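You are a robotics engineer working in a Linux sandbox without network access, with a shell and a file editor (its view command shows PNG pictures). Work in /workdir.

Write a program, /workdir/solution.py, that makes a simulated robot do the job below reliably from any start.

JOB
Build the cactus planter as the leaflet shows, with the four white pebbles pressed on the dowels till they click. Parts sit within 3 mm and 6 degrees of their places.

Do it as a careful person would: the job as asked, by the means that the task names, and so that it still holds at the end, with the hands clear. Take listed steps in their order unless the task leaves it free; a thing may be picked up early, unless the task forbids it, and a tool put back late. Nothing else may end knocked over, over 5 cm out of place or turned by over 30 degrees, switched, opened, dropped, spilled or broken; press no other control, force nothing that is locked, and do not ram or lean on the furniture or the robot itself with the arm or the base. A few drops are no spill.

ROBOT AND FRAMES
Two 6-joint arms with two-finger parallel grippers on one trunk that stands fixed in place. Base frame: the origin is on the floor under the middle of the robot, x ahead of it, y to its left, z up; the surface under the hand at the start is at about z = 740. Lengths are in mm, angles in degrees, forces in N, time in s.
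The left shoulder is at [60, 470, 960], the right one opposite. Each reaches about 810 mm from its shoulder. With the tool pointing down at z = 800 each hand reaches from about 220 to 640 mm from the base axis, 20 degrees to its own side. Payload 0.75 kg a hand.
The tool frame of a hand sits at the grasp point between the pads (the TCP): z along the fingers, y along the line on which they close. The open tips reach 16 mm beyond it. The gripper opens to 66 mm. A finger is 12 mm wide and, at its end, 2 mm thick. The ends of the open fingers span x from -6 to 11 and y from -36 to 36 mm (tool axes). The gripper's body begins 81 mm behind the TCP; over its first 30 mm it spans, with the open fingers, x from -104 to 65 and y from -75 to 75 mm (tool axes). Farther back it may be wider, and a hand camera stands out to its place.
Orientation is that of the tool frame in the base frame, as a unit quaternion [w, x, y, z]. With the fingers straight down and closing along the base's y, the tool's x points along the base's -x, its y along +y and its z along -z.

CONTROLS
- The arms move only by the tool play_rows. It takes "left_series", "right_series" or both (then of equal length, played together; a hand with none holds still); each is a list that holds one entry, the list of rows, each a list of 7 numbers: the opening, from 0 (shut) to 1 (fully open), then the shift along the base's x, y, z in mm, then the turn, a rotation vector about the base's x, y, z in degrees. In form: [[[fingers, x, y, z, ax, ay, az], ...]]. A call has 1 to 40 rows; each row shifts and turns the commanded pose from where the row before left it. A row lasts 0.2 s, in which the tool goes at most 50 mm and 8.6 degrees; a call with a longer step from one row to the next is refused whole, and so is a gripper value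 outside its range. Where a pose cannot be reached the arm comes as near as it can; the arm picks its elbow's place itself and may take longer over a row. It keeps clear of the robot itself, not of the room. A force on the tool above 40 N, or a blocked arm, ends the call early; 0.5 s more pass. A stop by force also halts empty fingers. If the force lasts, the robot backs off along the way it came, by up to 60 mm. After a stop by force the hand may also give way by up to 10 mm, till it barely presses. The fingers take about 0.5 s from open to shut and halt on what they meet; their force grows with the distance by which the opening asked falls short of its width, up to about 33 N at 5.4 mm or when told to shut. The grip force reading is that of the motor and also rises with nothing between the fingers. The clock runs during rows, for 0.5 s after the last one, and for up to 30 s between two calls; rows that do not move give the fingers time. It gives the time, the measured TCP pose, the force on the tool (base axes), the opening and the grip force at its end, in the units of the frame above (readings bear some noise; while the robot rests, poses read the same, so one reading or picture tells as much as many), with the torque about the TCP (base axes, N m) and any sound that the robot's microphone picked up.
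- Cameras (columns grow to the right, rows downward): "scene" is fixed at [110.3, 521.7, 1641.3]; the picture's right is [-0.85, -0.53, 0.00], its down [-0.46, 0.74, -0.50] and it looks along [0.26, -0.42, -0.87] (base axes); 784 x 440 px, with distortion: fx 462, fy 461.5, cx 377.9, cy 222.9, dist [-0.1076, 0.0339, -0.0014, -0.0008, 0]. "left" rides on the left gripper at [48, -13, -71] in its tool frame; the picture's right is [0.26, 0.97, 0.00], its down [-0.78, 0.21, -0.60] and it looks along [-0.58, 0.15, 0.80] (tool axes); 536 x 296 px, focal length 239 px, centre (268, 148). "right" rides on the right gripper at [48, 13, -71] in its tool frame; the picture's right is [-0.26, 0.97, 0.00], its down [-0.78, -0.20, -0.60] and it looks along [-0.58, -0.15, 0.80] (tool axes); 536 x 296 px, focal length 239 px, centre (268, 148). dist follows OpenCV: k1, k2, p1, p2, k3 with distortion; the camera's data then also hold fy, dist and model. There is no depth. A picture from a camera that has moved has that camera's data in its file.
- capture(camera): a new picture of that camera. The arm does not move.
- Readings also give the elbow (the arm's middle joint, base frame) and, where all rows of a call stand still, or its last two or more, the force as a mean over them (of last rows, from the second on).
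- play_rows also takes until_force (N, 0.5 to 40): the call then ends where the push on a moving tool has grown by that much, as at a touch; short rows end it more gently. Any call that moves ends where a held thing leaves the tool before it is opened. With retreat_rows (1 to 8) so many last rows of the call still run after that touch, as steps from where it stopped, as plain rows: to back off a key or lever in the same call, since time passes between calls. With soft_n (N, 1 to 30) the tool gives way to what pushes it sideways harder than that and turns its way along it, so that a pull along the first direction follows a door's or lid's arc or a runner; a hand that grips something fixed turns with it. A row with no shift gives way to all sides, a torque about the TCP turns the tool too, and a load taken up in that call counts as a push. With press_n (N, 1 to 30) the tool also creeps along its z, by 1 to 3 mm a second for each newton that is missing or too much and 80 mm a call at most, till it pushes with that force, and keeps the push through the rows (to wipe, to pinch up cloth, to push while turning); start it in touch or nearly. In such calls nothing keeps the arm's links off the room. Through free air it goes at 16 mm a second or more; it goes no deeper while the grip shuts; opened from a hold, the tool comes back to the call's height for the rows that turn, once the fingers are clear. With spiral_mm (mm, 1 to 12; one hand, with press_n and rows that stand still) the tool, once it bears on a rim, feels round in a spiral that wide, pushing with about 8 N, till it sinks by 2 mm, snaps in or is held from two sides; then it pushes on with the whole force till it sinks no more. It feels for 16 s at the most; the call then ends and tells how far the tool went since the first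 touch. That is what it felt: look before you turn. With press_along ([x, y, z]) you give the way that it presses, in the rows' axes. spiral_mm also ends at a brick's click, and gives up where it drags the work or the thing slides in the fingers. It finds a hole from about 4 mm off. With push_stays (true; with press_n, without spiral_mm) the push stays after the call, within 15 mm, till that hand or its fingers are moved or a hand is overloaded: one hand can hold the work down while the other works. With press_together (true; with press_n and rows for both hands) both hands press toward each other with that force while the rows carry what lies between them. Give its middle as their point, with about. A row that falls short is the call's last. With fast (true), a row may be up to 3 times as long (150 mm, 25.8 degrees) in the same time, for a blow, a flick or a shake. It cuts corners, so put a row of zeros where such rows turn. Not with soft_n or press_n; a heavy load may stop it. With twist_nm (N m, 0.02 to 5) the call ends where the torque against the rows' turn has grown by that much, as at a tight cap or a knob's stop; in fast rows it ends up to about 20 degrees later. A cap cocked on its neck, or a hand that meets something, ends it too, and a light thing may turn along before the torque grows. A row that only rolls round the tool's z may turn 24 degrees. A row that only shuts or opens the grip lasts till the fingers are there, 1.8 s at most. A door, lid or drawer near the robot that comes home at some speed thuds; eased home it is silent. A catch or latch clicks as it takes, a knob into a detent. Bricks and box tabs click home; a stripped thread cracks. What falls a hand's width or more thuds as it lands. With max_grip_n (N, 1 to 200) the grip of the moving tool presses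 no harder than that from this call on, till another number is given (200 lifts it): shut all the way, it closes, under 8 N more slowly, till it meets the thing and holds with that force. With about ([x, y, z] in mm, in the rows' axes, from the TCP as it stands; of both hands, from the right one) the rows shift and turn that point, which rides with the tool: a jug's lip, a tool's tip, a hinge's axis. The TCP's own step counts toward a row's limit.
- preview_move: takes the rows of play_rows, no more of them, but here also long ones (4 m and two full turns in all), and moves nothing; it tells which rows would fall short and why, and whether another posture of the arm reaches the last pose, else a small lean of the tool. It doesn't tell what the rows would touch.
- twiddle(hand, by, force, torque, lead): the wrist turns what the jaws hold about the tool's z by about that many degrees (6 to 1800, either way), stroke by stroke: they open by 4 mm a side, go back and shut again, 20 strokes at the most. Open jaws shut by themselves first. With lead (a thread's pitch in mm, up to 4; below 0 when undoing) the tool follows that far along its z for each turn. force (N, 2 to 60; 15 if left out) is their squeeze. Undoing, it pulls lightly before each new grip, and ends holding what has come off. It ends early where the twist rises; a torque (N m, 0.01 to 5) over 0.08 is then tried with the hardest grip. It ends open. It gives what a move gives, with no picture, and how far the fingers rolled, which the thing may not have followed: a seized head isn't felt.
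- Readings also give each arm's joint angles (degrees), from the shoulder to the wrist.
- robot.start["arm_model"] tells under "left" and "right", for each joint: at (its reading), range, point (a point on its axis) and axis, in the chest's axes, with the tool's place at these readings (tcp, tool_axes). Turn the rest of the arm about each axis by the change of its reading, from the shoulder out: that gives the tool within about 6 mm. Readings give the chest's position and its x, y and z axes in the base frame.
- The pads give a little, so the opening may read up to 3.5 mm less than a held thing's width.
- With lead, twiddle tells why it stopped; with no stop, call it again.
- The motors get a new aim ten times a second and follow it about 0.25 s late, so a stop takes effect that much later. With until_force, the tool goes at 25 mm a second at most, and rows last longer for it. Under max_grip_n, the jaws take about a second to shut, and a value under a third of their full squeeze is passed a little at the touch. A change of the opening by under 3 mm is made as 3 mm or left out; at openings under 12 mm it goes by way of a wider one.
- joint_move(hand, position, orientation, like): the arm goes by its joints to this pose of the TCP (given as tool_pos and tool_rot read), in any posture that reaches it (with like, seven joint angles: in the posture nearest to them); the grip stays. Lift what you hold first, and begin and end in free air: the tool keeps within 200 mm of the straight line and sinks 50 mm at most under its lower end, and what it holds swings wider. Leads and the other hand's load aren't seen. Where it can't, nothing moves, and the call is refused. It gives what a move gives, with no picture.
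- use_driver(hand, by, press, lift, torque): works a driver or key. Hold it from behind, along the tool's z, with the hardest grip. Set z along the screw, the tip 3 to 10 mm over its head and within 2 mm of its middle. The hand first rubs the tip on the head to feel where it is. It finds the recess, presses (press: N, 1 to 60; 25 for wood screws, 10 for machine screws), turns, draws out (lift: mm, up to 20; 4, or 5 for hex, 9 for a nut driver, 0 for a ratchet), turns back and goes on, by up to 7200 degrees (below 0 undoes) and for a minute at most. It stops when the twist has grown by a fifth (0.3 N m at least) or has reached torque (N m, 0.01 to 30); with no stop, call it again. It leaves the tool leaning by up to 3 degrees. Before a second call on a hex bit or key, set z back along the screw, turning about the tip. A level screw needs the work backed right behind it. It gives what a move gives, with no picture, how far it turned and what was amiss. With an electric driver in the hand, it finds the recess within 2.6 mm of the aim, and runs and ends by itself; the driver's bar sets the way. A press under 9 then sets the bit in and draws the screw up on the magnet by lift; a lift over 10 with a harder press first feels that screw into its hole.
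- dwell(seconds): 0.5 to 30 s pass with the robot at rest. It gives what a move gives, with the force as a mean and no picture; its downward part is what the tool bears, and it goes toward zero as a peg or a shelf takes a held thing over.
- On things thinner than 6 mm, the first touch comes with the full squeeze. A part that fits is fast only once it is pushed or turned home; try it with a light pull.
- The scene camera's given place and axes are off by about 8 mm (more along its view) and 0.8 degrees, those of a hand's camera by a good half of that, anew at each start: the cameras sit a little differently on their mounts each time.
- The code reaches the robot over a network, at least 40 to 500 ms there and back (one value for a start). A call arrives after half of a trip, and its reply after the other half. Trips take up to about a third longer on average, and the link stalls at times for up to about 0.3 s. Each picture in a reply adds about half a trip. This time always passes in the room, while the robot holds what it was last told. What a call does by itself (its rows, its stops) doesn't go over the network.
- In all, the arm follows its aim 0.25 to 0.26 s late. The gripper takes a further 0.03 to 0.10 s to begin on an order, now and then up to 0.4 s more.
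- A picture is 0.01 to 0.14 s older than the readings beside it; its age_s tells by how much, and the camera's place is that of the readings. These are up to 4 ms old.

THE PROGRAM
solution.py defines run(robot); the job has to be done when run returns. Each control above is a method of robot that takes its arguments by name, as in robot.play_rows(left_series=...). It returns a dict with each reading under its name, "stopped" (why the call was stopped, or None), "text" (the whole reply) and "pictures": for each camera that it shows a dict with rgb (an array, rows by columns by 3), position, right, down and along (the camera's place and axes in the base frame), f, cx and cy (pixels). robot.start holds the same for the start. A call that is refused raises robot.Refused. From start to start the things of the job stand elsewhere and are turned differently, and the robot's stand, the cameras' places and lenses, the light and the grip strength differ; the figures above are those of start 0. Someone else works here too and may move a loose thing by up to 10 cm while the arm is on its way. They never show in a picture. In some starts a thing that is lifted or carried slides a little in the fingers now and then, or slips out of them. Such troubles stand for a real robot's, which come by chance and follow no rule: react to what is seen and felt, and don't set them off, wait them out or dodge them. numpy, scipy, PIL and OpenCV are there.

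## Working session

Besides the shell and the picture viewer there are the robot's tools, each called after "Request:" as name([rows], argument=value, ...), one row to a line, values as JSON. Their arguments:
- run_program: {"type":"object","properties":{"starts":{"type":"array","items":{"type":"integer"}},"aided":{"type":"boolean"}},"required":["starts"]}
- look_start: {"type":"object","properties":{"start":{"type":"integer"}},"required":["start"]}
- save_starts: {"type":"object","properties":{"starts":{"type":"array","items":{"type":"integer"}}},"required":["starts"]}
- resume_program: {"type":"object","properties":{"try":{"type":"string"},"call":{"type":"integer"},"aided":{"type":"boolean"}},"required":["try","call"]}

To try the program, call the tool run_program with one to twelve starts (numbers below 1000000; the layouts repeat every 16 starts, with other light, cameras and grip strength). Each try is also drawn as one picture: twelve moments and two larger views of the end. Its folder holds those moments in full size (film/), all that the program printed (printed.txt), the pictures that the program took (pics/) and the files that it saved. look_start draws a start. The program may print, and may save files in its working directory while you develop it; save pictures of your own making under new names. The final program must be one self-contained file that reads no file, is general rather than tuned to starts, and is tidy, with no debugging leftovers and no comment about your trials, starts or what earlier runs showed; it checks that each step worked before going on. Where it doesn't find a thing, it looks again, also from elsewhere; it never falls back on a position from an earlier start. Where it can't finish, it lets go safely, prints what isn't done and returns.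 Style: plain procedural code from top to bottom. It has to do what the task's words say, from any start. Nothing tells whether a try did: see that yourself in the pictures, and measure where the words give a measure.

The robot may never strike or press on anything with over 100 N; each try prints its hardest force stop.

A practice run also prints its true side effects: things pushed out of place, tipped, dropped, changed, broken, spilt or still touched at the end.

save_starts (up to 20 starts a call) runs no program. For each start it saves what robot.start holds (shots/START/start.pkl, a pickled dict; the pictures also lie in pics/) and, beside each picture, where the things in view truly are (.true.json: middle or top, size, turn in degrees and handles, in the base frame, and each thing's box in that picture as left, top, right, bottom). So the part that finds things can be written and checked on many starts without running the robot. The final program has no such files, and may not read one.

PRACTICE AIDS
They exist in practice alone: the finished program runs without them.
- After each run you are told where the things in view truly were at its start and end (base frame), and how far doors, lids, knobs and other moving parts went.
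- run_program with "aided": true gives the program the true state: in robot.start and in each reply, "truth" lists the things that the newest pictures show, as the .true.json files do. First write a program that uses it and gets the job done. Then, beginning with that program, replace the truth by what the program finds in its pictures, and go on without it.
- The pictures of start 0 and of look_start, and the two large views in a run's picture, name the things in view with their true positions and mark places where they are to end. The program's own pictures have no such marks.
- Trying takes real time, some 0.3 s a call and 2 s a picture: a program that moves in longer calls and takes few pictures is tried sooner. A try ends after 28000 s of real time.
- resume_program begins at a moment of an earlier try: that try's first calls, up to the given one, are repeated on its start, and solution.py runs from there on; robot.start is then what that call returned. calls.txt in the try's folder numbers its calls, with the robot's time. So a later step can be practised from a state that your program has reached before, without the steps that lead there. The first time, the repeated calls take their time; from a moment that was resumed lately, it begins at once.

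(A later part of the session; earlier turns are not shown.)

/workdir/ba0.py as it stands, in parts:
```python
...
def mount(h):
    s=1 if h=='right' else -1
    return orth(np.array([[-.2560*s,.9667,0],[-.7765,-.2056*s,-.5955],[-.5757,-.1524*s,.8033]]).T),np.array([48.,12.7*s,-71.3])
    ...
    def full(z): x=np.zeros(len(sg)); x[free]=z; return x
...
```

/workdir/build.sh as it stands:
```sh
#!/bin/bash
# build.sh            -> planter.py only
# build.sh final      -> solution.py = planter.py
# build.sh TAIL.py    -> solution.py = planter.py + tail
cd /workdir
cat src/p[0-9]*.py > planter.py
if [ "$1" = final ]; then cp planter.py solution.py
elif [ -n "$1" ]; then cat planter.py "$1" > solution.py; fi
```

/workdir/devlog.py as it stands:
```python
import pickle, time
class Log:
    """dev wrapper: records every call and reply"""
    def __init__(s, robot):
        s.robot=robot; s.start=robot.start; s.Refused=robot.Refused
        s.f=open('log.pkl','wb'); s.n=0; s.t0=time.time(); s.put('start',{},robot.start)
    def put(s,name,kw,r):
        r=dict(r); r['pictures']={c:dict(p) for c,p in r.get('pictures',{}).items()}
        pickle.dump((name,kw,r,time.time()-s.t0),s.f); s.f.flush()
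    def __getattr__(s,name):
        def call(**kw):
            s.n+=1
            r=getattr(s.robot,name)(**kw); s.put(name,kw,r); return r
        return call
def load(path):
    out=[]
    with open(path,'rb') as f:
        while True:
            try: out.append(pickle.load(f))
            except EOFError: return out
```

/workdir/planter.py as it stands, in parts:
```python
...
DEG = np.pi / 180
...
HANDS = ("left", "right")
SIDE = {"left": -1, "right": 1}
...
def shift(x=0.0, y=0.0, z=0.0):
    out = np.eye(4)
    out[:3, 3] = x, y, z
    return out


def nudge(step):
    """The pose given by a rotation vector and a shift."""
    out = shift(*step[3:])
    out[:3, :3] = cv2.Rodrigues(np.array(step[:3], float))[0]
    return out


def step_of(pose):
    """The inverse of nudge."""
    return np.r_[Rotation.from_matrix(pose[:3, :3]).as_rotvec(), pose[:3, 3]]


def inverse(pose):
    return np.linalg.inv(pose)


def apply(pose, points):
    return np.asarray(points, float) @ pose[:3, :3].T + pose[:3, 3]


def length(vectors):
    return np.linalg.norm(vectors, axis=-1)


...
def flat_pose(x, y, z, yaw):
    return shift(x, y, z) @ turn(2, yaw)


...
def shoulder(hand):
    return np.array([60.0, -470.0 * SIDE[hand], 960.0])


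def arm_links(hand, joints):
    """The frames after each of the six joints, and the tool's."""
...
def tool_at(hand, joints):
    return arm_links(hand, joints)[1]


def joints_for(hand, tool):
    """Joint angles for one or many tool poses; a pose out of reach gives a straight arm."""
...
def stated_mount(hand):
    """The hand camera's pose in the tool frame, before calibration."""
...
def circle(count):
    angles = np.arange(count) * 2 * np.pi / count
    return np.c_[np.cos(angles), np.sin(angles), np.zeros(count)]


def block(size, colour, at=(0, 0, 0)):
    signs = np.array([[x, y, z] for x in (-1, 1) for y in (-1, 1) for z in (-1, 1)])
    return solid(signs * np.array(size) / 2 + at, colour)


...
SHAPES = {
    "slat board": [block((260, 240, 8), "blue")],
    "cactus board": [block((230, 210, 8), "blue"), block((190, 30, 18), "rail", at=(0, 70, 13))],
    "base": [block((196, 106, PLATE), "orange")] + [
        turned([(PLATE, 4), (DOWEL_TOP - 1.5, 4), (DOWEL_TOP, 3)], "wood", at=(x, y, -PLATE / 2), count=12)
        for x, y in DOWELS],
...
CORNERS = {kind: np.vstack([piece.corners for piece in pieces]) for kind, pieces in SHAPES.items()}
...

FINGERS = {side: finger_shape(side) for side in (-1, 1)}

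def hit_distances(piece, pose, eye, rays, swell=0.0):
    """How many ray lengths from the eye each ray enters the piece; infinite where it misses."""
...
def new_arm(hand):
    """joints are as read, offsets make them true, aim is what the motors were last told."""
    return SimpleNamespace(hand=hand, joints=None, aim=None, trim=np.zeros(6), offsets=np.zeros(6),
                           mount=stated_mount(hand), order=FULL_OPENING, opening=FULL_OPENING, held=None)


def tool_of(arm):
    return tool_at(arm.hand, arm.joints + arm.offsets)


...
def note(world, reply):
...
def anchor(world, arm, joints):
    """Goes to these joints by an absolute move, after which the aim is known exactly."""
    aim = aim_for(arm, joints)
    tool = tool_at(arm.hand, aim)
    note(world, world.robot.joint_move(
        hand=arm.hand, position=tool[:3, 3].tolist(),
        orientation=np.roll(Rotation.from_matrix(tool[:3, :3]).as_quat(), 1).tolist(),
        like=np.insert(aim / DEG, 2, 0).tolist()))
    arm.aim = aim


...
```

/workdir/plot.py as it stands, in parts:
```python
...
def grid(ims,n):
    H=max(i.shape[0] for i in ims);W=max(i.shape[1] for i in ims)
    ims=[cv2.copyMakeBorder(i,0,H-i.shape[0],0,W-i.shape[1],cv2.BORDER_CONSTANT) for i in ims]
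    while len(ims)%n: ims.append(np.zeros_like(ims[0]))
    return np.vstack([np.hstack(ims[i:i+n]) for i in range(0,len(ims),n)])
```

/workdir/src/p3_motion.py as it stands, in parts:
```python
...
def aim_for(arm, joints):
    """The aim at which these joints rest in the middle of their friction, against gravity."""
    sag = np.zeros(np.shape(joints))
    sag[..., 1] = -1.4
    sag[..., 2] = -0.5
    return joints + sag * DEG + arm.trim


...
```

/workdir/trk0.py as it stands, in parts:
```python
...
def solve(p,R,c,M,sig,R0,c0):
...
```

```bash
cd /workdir && cat > t.py <<'EOF'
from planter import *
import glob,pickle
np.set_printoptions(precision=2,suppress=True,linewidth=200)
Q=[];E=[];A=[]
for k,f in enumerate(sorted(glob.glob('runs/007*/out.pkl'))):
    for h,q,q1,q2,aim in pickle.load(open(f,'rb')):
        links,T=arm_links(h,q); rad=links[0][:3,0]
        Q.append(q/DEG); E.append((aim-q2)/DEG);A.append([(links[2][:3,3]-shoulder(h))@rad/300,links[2][:3,0]@rad,T[:3,2]@rad,T[:3,0]@rad])
Q=np.array(Q).reshape(16,14,6);E=np.array(E).reshape(16,14,6);A=np.array(A).reshape(16,14,-1)
for i in range(14): print(Q[0,i].astype(int),A[0,i],E[:,i].mean(0),E[:,i].std(0))
EOF
python t.py
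```

```text
[-10  10 102  26  97 -10] [ 0.37  0.93 -0.45 -0.89] [-0.05 -0.88 -0.5   0.24  0.16 -0.  ] [0.11 0.1  0.14 0.1  0.15 0.11]
[ 13   3  94  10 104   0] [ 0.25  0.99 -0.36 -0.93] [-0.05 -0.72 -0.57  0.14  0.12  0.01] [0.11 0.12 0.14 0.08 0.13 0.13]
[ 14  26  83  -1 100  46] [ 0.62  0.95 -0.48 -0.61] [-0.06 -1.19 -0.42  0.03  0.18  0.06] [0.09 0.11 0.18 0.12 0.16 0.14]
[-22  20  84  44  71 105] [0.53 0.97 0.15 0.41] [-0.05 -1.13 -0.58  0.32  0.06 -0.02] [0.08 0.09 0.19 0.14 0.18 0.16]
[-12   8  87  36  66 134] [0.34 1.   0.34 0.69] [-0.03 -1.03 -0.57  0.28 -0.12 -0.  ] [0.11 0.14 0.17 0.14 0.25 0.2 ]
[ 29  35  43  31 109  47] [ 0.74  0.98 -0.15 -0.75] [-0.04 -1.29 -0.74  0.24  0.06 -0.02] [0.07 0.21 0.51 0.05 0.29 0.13]
[44 33 54 35 84 59] [ 0.71  1.    0.15 -0.53] [-0.01 -1.24 -0.45  0.32 -0.12 -0.02] [0.08 0.21 0.52 0.09 0.33 0.23]
[43 45 54 33 48 38] [ 0.85  0.99  0.56 -0.6 ] [ 0.   -1.37 -0.66  0.12 -0.13  0.04] [0.06 0.17 0.33 0.2  0.32 0.2 ]
[67 20 64  1 96 48] [ 0.53  0.99 -0.   -0.67] [-0.01 -1.03 -0.79  0.05  0.05 -0.04] [0.09 0.17 0.27 0.12 0.24 0.18]
[  66   28   82  -39   78 -116] [ 0.64  0.94 -0.06  0.62] [ 0.03 -1.3  -0.55 -0.24  0.07  0.03] [0.07 0.11 0.17 0.11 0.24 0.16]
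[  34   34   72  -34   59 -140] [0.72 0.96 0.28 0.82] [ 0.03 -1.34 -0.44 -0.21 -0.08  0.04] [0.1  0.18 0.32 0.16 0.23 0.21]
[  55   35   58  -28   63 -111] [0.74 1.   0.41 0.35] [-0.06 -1.5  -0.62 -0.18 -0.03  0.07] [0.08 0.16 0.38 0.16 0.22 0.17]
[  37   49   29  -10   82 -149] [0.88 0.98 0.32 0.79] [ 0.03 -1.7  -0.51 -0.04 -0.06  0.04] [0.08 0.39 0.95 0.11 0.5  0.17]
[  -8   22   75   -8   86 -111] [ 0.56  0.99 -0.05  0.37] [ 0.03 -1.16 -0.51 -0.07 -0.04  0.02] [0.1  0.15 0.27 0.11 0.2  0.14]
```

```bash
cd /workdir && cat >> t.py <<'EOF'
print()
m=E.mean(0)
for g in range(16):
    h=HANDS[g%2]; a=tool_at(h,(Q[g]+E[g])*DEG); b=tool_at(h,(Q[g]+m)*DEG); d=a[:,:3,3]-b[:,:3,3]
    print(g,d.mean(0),d.std(0),(E[g]-m)[:,2])
EOF
python t.py | tail -16
```

```text
0 [-0.18 -0.06  0.42] [0.76 0.58 1.29] [ 0.07 -0.05 -0.32  0.32  0.15  0.31 -0.98  0.13 -0.25 -0.25 -0.05 -0.09  0.18 -0.2 ]
1 [ 0.08  0.11 -1.21] [0.75 0.71 2.3 ] [-0.21  0.08 -0.13  0.35 -0.14  0.18 -0.17  0.36 -0.11  0.2   0.21  0.6   1.02  0.03]
2 [0.22 0.25 0.57] [0.79 0.64 1.5 ] [-0.17  0.17  0.07 -0.29 -0.23 -1.21 -0.17 -0.34 -0.15 -0.05 -0.05  0.16  0.67 -0.61]
3 [-0.51  0.13 -0.  ] [0.78 0.62 1.4 ] [-0.15 -0.19 -0.09 -0.09 -0.18  0.2   0.6  -0.23  0.04 -0.08 -0.1   0.23  0.16  0.27]
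4 [0.09 0.1  0.48] [0.66 0.92 1.29] [ 0.03 -0.2  -0.08  0.29  0.   -0.14 -0.4  -0.15 -0.02 -0.11 -0.01 -0.57 -1.41  0.02]
5 [ 0.22 -0.11  0.68] [0.5  0.89 1.7 ] [ 0.08 -0.14 -0.08  0.11 -0.04 -0.3   0.03  0.11  0.14 -0.24  0.28 -0.05 -0.91 -0.46]
6 [0.2  0.16 0.03] [0.92 0.95 1.14] [ 0.01 -0.12  0.13 -0.01 -0.06 -0.15  0.82 -0.16 -0.28 -0.29 -0.75  0.59 -1.07  0.26]
7 [ 0.38 -0.09 -0.02] [1.09 0.73 1.41] [ 0.2   0.08  0.24 -0.08 -0.1  -0.29 -0.27 -0.48  0.39  0.22 -0.55  0.34  0.3   0.05]
8 [-0.18  0.23 -0.27] [0.7  0.47 0.9 ] [-0.04  0.19  0.3  -0.1   0.05  0.33 -0.01  0.57  0.15  0.   -0.25  0.17 -0.91  0.1 ]
9 [-0.04 -0.05 -1.13] [0.65 0.58 1.49] [ 0.07  0.21  0.08 -0.12  0.23  0.63 -0.01 -0.37  0.14  0.02 -0.02  0.05  0.53 -0.01]
10 [ 0.08 -0.52 -0.09] [0.51 0.69 1.77] [ 0.25 -0.13  0.2  -0.29 -0.01  0.76 -0.52  0.19  0.29  0.15  0.04 -0.55 -0.24 -0.37]
11 [-0.37 -0.13  0.02] [0.79 0.77 2.33] [-0.04 -0.13  0.07 -0.06  0.12  0.86 -0.45  0.74 -0.63 -0.18  0.37 -0.5   2.6   0.35]
12 [ 0.15 -0.14  0.09] [0.6  0.66 1.84] [ 0.02  0.1   0.05  0.03  0.39 -0.23  1.04  0.01 -0.25  0.14  0.25 -0.53 -0.42  0.13]
13 [0.06 0.14 0.61] [0.77 0.65 1.66] [-0.27 -0.02 -0.34 -0.15 -0.13 -0.58 -0.34 -0.27 -0.1   0.09  0.56 -0.27  0.06  0.09]
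14 [-0.26 -0.03 -0.35] [0.58 0.83 0.93] [ 0.06  0.12 -0.22 -0.02  0.18 -0.26  0.53  0.07  0.18  0.1   0.17  0.22  0.2   0.08]
15 [-0.01 -0.05  0.16] [0.52 0.48 1.18] [ 0.08  0.04  0.12  0.1  -0.22 -0.12  0.31 -0.18  0.47  0.27 -0.1   0.19 -0.76  0.28]
```

```bash
cd /workdir && python - <<'EOF'
s=open('src/p3_motion.py').read()
s=s.replace("""    sag[..., 1] = -1.4
    sag[..., 2] = -0.5
""","""    sag[..., 1] = -0.65 - 1.25 * np.sin(joints[..., 1])
    sag[..., 2] = -0.57
    sag[..., 3] = 0.45 * np.sin(joints[..., 3])
    sag[..., 4] = -0.3 * np.sin(joints[..., 1] + joints[..., 2] + joints[..., 4])
""")
open('src/p3_motion.py','w').write(s)
EOF
python -c "
import devlog,cv2,plot,numpy as np
ims=[]
for s in range(32,40):
    L=devlog.load(f'runs/007_start{s}/log.pkl')
    P=[p['rgb'][...,::-1] for n,kw,r,t in L[1:] for h,p in r['pictures'].items() if h!='scene']
    ims+=[P[2],P[14+2],P[14+9]]
cv2.imwrite('v/a.png',cv2.resize(plot.grid(ims,4),None,fx=.8,fy=.8,interpolation=cv2.INTER_AREA))
"
```

```text
(no output)
```

View /workdir/v/a.png

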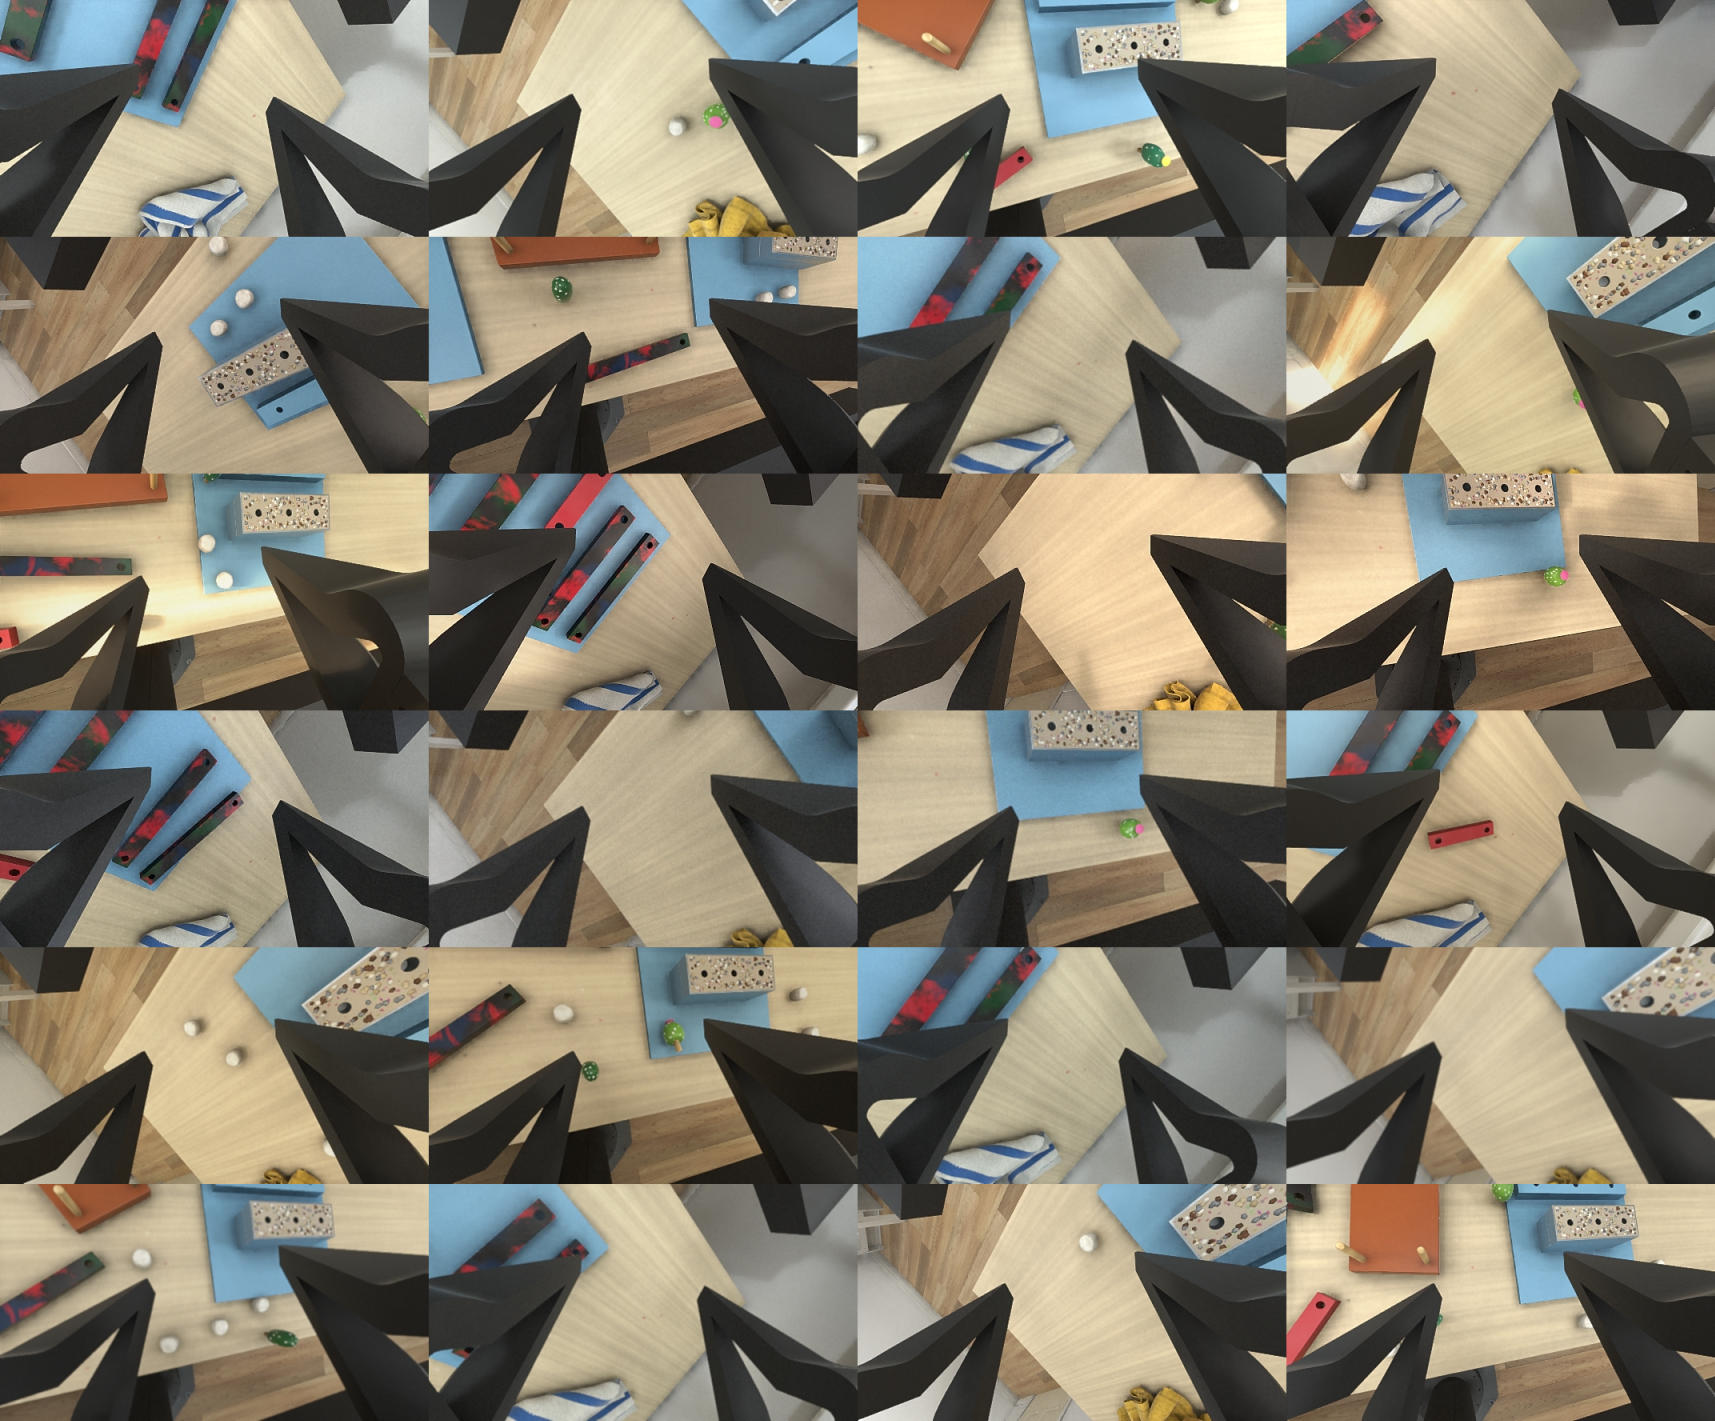

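```bash
cd /workdir && cat > src/p4_vision.py <<'EOF'


# ---------------------------------------------------------------- what is known

ARM_DOUBT = np.r_[np.array([1.0, 0.7, 0.9, 2.3, 1.4, 1.3, 0.4, 0.4, 0.4]) * DEG, 4, 4, 4]
VIEW_DOUBT = np.r_[np.full(3, 0.06 * DEG), np.full(3, 0.25)]


def new_world(robot):
    """spread is the covariance of the calibration of both arms and of the pose of every thing."""
    world = SimpleNamespace(robot=robot, arms={hand: new_arm(hand) for hand in HANDS}, things=[],
                            spread=np.diag(np.r_[ARM_DOUBT, ARM_DOUBT, np.ones(6 * 24)] ** 2))
    for i, arm in enumerate(world.arms.values()):
        arm.slot = slice(12 * i, 12 * i + 12)
    note(world, robot.start)
    return world


def doubts(across, height, lean, yaw):
    """Standard deviations of a pose, from mm and degrees."""
    return np.array([lean * DEG, lean * DEG, yaw * DEG, across, across, height])


def loosen(world, thing, doubt):
    """Forgets how well the thing's pose was known."""
    world.spread[thing.slot, :] = world.spread[:, thing.slot] = 0
    world.spread[thing.slot, thing.slot] = np.diag(doubt**2)


def add_thing(world, kind, pose, doubt):
    """A thing's pose is given in the frame of its holder: the room, an arm's tool or another thing."""
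    first = min(set(range(24, len(world.spread), 6)) - {thing.slot.start for thing in world.things})
    thing = SimpleNamespace(kind=kind, pose=pose, holder=None, slot=slice(first, first + 6))
    world.things.append(thing)
    loosen(world, thing, doubt)
    return thing


def holder_frame(thing, view=None):
    if thing.holder is None:
        return np.eye(4)
    if not hasattr(thing.holder, "hand"):
        return pose_of(thing.holder, view)
    if view is not None and view.arm is thing.holder:
        return tool_at(view.arm.hand, view.joints + view.arm.offsets)
    return tool_of(thing.holder)


def pose_of(thing, view=None):
    return holder_frame(thing, view) @ thing.pose


# ---------------------------------------------------------------- pictures

def new_view(arm, picture):
    stated = shift(*picture["position"])
    stated[:3, :3] = Rotation.from_matrix(np.array([picture[way] for way in ("right", "down", "along")]).T).as_matrix()
    return SimpleNamespace(arm=arm, joints=joints_for(arm.hand, stated @ inverse(stated_mount(arm.hand))),
                           opening=arm.opening, rgb=np.ascontiguousarray(picture["rgb"], np.uint8),
                           focus=picture["f"], middle=np.array([picture["cx"], picture["cy"]]) - 0.5)


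def camera_of(view):
    return tool_at(view.arm.hand, view.joints + view.arm.offsets) @ view.arm.mount


def pixels_of(view, camera, points):
    """Where points show in the picture; those behind the camera fall far outside it."""
    seen = (points - camera[:3, 3]) @ camera[:3, :3]
    pixels = seen[..., :2] / np.maximum(seen[..., 2:], 1) * view.focus + view.middle
    return np.where(seen[..., 2:] > 15, pixels, -1e4)


def pixel_rays(view, camera, stride):
    rows, columns = np.mgrid[0:view.rgb.shape[0]:stride, 0:view.rgb.shape[1]:stride]
    pixels = np.c_[columns.ravel(), rows.ravel()] + (stride - 1) / 2
    return np.c_[(pixels - view.middle) / view.focus, np.ones(len(pixels))] @ camera[:3, :3].T, rows.shape


def sample(image, pixels):
    """The image's values at an array of pixels with two leading axes; 0 outside it."""
    pixels = np.clip(pixels, -100, 2000).astype(np.float32)
    return cv2.remap(image, pixels[..., 0], pixels[..., 1], cv2.INTER_LINEAR)


def mask_fingers(view, margin=1.0):
    """view.clear becomes 1 where the fingers leave the picture free."""
    rays, shape = pixel_rays(view, view.arm.mount, 4)
    clear = np.ones(len(rays), np.float32)
    for side, pieces in FINGERS.items():
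        for piece in pieces:
            hits = hit_distances(piece, shift(y=side * view.opening / 2), view.arm.mount[:3, 3], rays, margin)
            clear[np.isfinite(hits)] = 0
    view.clear = cv2.resize(clear.reshape(shape), view.rgb.shape[1::-1])


# ---------------------------------------------------------------- fitting outlines

def hidden(world, view, eye, points):
    """Which points lie behind a known thing."""
    out = np.zeros(len(points), bool)
    for thing in world.things:
        pose = pose_of(thing, view)
        for piece in SHAPES[thing.kind]:
            out |= hit_distances(piece, pose, eye, points - eye, -0.3) < 0.995
    return out


def outline(world, view, things):
    """Visible points on the outlines of the things, with the outward direction in the picture."""
    camera = camera_of(view)
    eye = camera[:3, 3]
    parts = []
    for number, thing in enumerate(things):
        pose = pose_of(thing, view)
        local_eye = apply(inverse(pose), eye)
        for piece in SHAPES[thing.kind]:
            facing = np.einsum("nij,nj->ni", piece.faces, local_eye - piece.points) > 0
            rim = facing[:, 0] != facing[:, 1]
            points, ways = piece.points[rim], piece.ways[rim]
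            outward = np.cross(ways, points - local_eye)
            outward *= np.sign(((points - piece.centre) * outward).sum(1))[:, None]
            parts.append((np.full(len(points), number), np.full(len(points), COLOURS.index(piece.colour)), points,
                          apply(pose, points), ways @ pose[:3, :3].T, outward @ pose[:3, :3].T))
    owner, colour, local, points, ways, outward = map(np.concatenate, zip(*parts))
    pixels = pixels_of(view, camera, points)
    keep = sample(view.clear, pixels[None])[0] > 0.5
    keep[keep] = ~hidden(world, view, eye, points[keep])
    normals = (outward @ camera[:3, :3])[:, :2]
    share = np.minimum(length(pixels_of(view, camera, points + ways) - pixels) / 3, 1)
    return SimpleNamespace(owner=owner[keep], colour=colour[keep], local=local[keep], pixels=pixels[keep],
                           normals=normals[keep] / length(normals[keep])[:, None], share=share[keep])


def find_edges(world, view, things, reach):
    """Looks up to reach pixels to both sides of each outline point for the true edge."""
    edges = outline(world, view, things)
    count = len(edges.owner)
    edges.off, edges.trust = np.zeros(count), np.zeros(count)
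    if not count:
        return edges
    stride = max(0.5, reach / 12)
    width = 5
    steps = int(reach / stride) + width + 1
    offsets = np.arange(-steps, steps + 1) * stride
    lines = edges.pixels[:, None] + edges.normals[:, None] * offsets[:, None]
    beside = edges.normals[:, None, ::-1] * [1, -1]
    colours = sum(sample(view.rgb, lines + beside * k).astype(np.float32) for k in (-1, 0, 1)) / 3
    clear = sample(view.clear, lines)
    likeness = np.zeros(clear.shape, np.float32)
    for index in np.unique(edges.colour):
        rows = edges.colour == index
        if COLOURS[index] in view.maps:
            likeness[rows] = sample(view.maps[COLOURS[index]], lines[rows]) / 255
    inner = slice(width, -width)
    drop = cv2.filter2D(likeness, -1, np.r_[np.ones(width), 0, -np.ones(width)][None] / width)[:, inner]
    change = colours[:, width + 1:len(offsets) - width + 1] - colours[:, width - 1:-width - 1]
    contrast = length(change)
    holes = edges.colour == COLOURS.index("hole")
    contrast[holes] = np.maximum(change[holes].sum(2), 0) / np.sqrt(3)
    plain = np.array([colour not in view.maps for colour in COLOURS])[edges.colour]
    drop[plain] = np.minimum(contrast[plain] / 25, 1)
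    drop *= cv2.erode(clear, np.ones((1, 7)))[:, inner] > 0.6
    strength = drop if reach > 4 else contrast * np.clip(drop + 0.15, 0, 1) * (drop != 0)
    score = strength * np.exp(-0.5 * (offsets[inner] / reach) ** 2)
    best = np.clip(score.argmax(1), 1, score.shape[1] - 2)
    rows = np.arange(count)
    low, peak, high = (np.where(reach > 4, drop, contrast)[rows, best + k] for k in (-1, 0, 1))
    edges.off = offsets[inner][best] + stride * np.clip((high - low) / (2 * (2 * peak - low - high) + 1e-3), -1, 1)
    found = (peak >= np.maximum(low, high) - 0.1 * abs(peak)) & (strength[rows, best] > 0)
    edges.trust = found * np.clip(peak / 0.4 - 0.6 if reach > 4 else peak / 12 - 0.25, 0, 1) * edges.share
    return edges


def twists(frame, origin):
    """How turns about and shifts along a frame's axes move a body, as seen at the origin."""
    axes = frame[:3, :3]
    return np.block([[axes, np.zeros((3, 3))], [np.cross(axes.T, origin - frame[:3, 3]).T, axes]])


def influence(world, view, thing, origin):
    """How each unknown, and last the view's own error, moves the thing against the camera."""
    arm = view.arm
    out = np.zeros((6, len(world.spread) + 6))
    out[:, -6:] = twists(camera_of(view), origin)
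    out[:, arm.slot.start + 6:arm.slot.stop] = -out[:, -6:]
    while True:
        frame = holder_frame(thing, view).copy()
        frame[:3, 3] = pose_of(thing, view)[:3, 3]
        out[:, thing.slot] = twists(frame, origin)
        if thing.holder is None or hasattr(thing.holder, "hand"):
            break
        thing = thing.holder
    if thing.holder is arm:
        out[:, -6:] = 0
        return out
    links = arm_links(arm.hand, view.joints + arm.offsets)[0]
    for joint, (link, axis) in enumerate(zip(links, (2, 1, 1, 0, 1, 0))):
        out[:, arm.slot.start + joint] = -twists(link, origin)[:, axis] * (1 if axis == 1 else SIDE[arm.hand])
    return out


def misfits(view, camera, pose, edges, rows):
    """How far outline points lie outside their edges, and how that grows as the thing moves."""
    points = apply(pose, edges.local[rows])
    seen = (points - camera[:3, 3]) @ camera[:3, :3]
    normals = edges.normals[rows]
    slopes = seen[:, :2] / seen[:, 2:]
    errors = ((slopes * view.focus + view.middle - edges.pixels[rows]) * normals).sum(1) - edges.off[rows]
    pull = (np.c_[normals, -(normals * slopes).sum(1)] * view.focus / seen[:, 2:]) @ camera[:3, :3].T
    return errors, np.c_[np.cross(points - pose[:3, 3], pull), pull]


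def without_last_six(matrix, vector, doubt):
    """Normal equations with the last six unknowns, of this doubt, solved out."""
    gain = np.linalg.solve(matrix[-6:, -6:] + np.diag(doubt**-2.0), matrix[-6:, :-6]).T
    return matrix[:-6, :-6] - gain @ matrix[-6:, :-6], vector[:-6] - gain @ vector[-6:]


def view_equations(world, view, things, edges, blur):
    camera = camera_of(view)
    size = len(world.spread) + 6
    matrix, vector = np.zeros((size, size)), np.zeros(size)
    for number, thing in enumerate(things):
        rows = (edges.owner == number) & (edges.trust > 0)
        if rows.sum() < 4:
            continue
        pose = pose_of(thing, view)
        errors, slopes = misfits(view, camera, pose, edges, rows)
        weights = edges.trust[rows] / (1 + (errors / (1.6 * blur)) ** 2) ** 2 / blur**2
        slopes = np.c_[slopes, slopes]
        shape_doubt = np.r_[np.full(3, 0.1 / length(CORNERS[thing.kind]).max()), np.full(3, 0.1)]
        small, side = without_last_six(slopes.T @ (slopes * weights[:, None]), slopes.T @ (weights * errors), shape_doubt)
        moves = influence(world, view, thing, pose[:3, 3])
        matrix += moves.T @ small @ moves
        vector += moves.T @ side
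    return without_last_six(matrix, vector, VIEW_DOUBT)


def take_step(world, step):
    for arm in world.arms.values():
        arm.offsets = arm.offsets + step[arm.slot][:6]
        arm.mount = arm.mount @ nudge(step[arm.slot][6:])
    for thing in world.things:
        place = thing.pose[:3, 3] + step[thing.slot][3:]
        thing.pose = nudge(step[thing.slot]) @ thing.pose
        thing.pose[:3, 3] = place


def adjust(world, views, things, reaches, learn=True):
    """Fits the calibration and the things' poses to the edges in the views, from coarse to fine."""
    prior = np.linalg.inv(world.spread)
    total = np.zeros(len(prior))
    for reach in reaches:
        found = [find_edges(world, view, things, reach) for view in views]
        for blur in (reach / 2, reach / 3):
            matrix, vector = prior.copy(), prior @ total
            for view, edges in zip(views, found):
                more_matrix, more_vector = view_equations(world, view, things, edges, blur)
                matrix += more_matrix
                vector += more_vector
            step = -np.linalg.solve(matrix, vector)
            take_step(world, step)
            total += step
    if learn:
        spread = np.linalg.inv(matrix)
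        world.spread = (spread + spread.T) / 2
EOF
sed -i 's/^FINGERS = /COLOURS = sorted({piece.colour for pieces in SHAPES.values() for piece in pieces})\nFINGERS = /' src/p2_shapes.py
./build.sh && cat > dev.py <<'EOF'
import os
os.environ['OPENBLAS_NUM_THREADS']='1'
from planter import *
import devlog, plot, pickle, glob, time, json
np.set_printoptions(precision=2,suppress=True,linewidth=200)
KIND={'planter base':'base','gravel bed':'bed','pebble finial':'pebble','round pebble cactus':'round cactus','tall pebble cactus':'tall cactus','flat pebble cactus':'flat cactus'}
def truth_of(L):
    D={}
    for n,kw,r,t in L:
        for t in r.get('truth',[]):
            if 'yaw' in t and KIND.get(t['name'],t['name']) in SHAPES: D.setdefault((t['name'],tuple(t['centre'])),t)
    return list(D.values())
def true_pose(t):
    k=KIND.get(t['name'],t['name']); C=CORNERS[k]
    z=t['foot_top_z'][0]-C[:,2].min() if t['tilt']<1 else t['centre'][2]
    return k,flat_pose(*t['centre'][:2],z,t['yaw']*DEG)
def load(path):
    L=devlog.load(path+'/log.pkl'); world=new_world(SimpleNamespace(start=L[0][2])); views=[]
    for n,kw,r,t in L[1:]:
        if 'left_tool_pos' in r: note(world,r)
        for h,p in r['pictures'].items():
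            if h in HANDS: views.append(new_view(world.arms[h],p))
    return world,views,truth_of(L)
def draw(world,view,things=None,z=2,reach=2,crop=None,gamma=1):
    things=things or world.things
    im=cv2.resize((255*(view.rgb[...,::-1]/255.)**gamma).astype(np.uint8),None,fx=z,fy=z,interpolation=cv2.INTER_CUBIC)
    e=find_edges(world,view,things,reach)
    for p,n,o,t in zip(e.pixels,e.normals,e.off,e.trust):
        a=((p+.5)*z-.5)*16; b=((p+n*o+.5)*z-.5)*16
        cv2.circle(im,tuple(a.astype(int)),int(10+2*z),(0,255,0) if t>0 and abs(o)<1 else (0,0,255) if t==0 else (255,0,255),-1,cv2.LINE_AA,4)
        if t>0: cv2.line(im,tuple(a.astype(int)),tuple(b.astype(int)),(255,0,255),1,cv2.LINE_AA,4)
    if crop is not None:
        c=(pixels_of(view,camera_of(view),crop[0])*z).astype(int); w=crop[1]; im=cv2.copyMakeBorder(im,w,w,w,w,0); c=np.clip(c,0,[536*z,296*z]); im=im[c[1]:c[1]+2*w,c[0]:c[0]+2*w]
    return im
def save(ims,n,name='a',f=1):
    g=plot.grid(ims,n); cv2.imwrite(f'/workdir/v/{name}.png',g if f==1 else cv2.resize(g,None,fx=f,fy=f,interpolation=cv2.INTER_AREA))
EOF
cat > t.py <<'EOF'
from dev import *
ims=[]
for s in range(32,40):
    t0=time.time(); world,views,T=load(f'runs/007_start{s}')
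    for v in views:
        mask_fingers(v,4); I=v.rgb.astype(np.float32)+6; r,g,b=I[...,0],I[...,1],I[...,2]
        v.maps={'blue':(np.clip(np.log(b/r)/.25,0,1)*np.clip(b/30-1.7,0,1)*255).astype(np.uint8),'orange':(np.clip(np.log(r/g)/.3-1,0,1)*np.clip(np.log(g/b)/.1-1,0,1)*255).astype(np.uint8)}
    for t in T:
        k,p=true_pose(t); add_thing(world,k,p,doubts(.4,.2,.1,.4) if t['tilt']<1 else doubts(1,2,20,2))
    big=[t for t in world.things if t.kind in('slat board','cactus board','base')]
    adjust(world,views,big,[40,30,20,12,8,5],False)
    for v in views: mask_fingers(v,1.5)
    adjust(world,views,big,[3,2,2])
    E=[find_edges(world,v,big,2) for v in views]; o=np.concatenate([e.off[e.trust>0] for e in E]); n=sum(len(e.off) for e in E)
    print(s,'%.1fs'%(time.time()-t0),len(o),n,np.percentile(abs(o),[50,90]),*[np.r_[a.offsets/DEG,step_of(inverse(stated_mount(a.hand))@a.mount)[3:]] for a in world.arms.values()])
    pickle.dump((world.arms,world.things),open(f'v/w{s}.pkl','wb'))
    if s in(32,34,38): ims+=[draw(world,views[i],z=1.6) for i in(9,14+10)]
save(ims,2)
EOF
python t.py
```

```text
32 1.7s 9551 11115 [0.44 1.18] [ 0.54 -0.01  0.35 -1.8  -1.3  -2.19  4.36 -1.07  2.33] [-1.12 -0.02  0.08  3.37 -0.91  0.57  0.59  0.83  2.18]
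33 1.7s 8816 10245 [0.46 1.44] [ 0.55  0.35 -0.18 -2.72  0.91 -1.77  2.09  3.51 -5.39] [-1.9   0.15 -0.73  4.35  1.9  -1.55 -2.21  1.14 -2.6 ]
34 1.7s 9319 11395 [0.48 1.5 ] [ 1.11  0.5  -0.14 -2.41 -2.21 -0.91  0.1  -3.62 -9.56] [ -1.39   0.18  -0.16   2.75   0.16  -1.65   6.26  -2.46 -10.67]
35 1.6s 8873 10380 [0.46 1.46] [ 1.36  0.25  0.13 -3.37 -0.83  2.19  0.31  1.32  2.3 ] [ 0.79  0.29  0.16 -2.18 -1.01 -2.36 -5.48  1.75 -1.06]
36 1.7s 8961 10834 [0.46 1.5 ] [ 0.6   0.14  0.54 -0.59 -2.48  2.46 -0.79  2.6  -4.71] [-1.04  0.07 -0.23  2.07  0.27 -3.2  -2.05  0.56 -2.64]
37 1.7s 8641 10396 [0.49 1.46] [-0.13  0.68 -0.66 -1.45  1.71  1.35 -0.64  2.06 -3.69] [ 0.2   0.31  0.1  -0.34 -1.34  1.35  1.58 -3.46 -3.52]
38 1.8s 9054 10992 [0.41 1.36] [  1.16   0.09   0.05  -2.73  -0.83   2.96   2.92  -1.25 -10.67] [ 0.42  0.47 -0.45 -2.07  0.88  1.1   2.51  2.    0.99]
39 1.8s 9405 11385 [0.48 1.55] [ 0.18  0.36 -0.4  -0.06 -0.36  2.26  0.41 -3.17 -7.29] [ 1.94  0.41  0.19 -5.07 -2.44  5.06  1.95 -2.01 -2.06]
```

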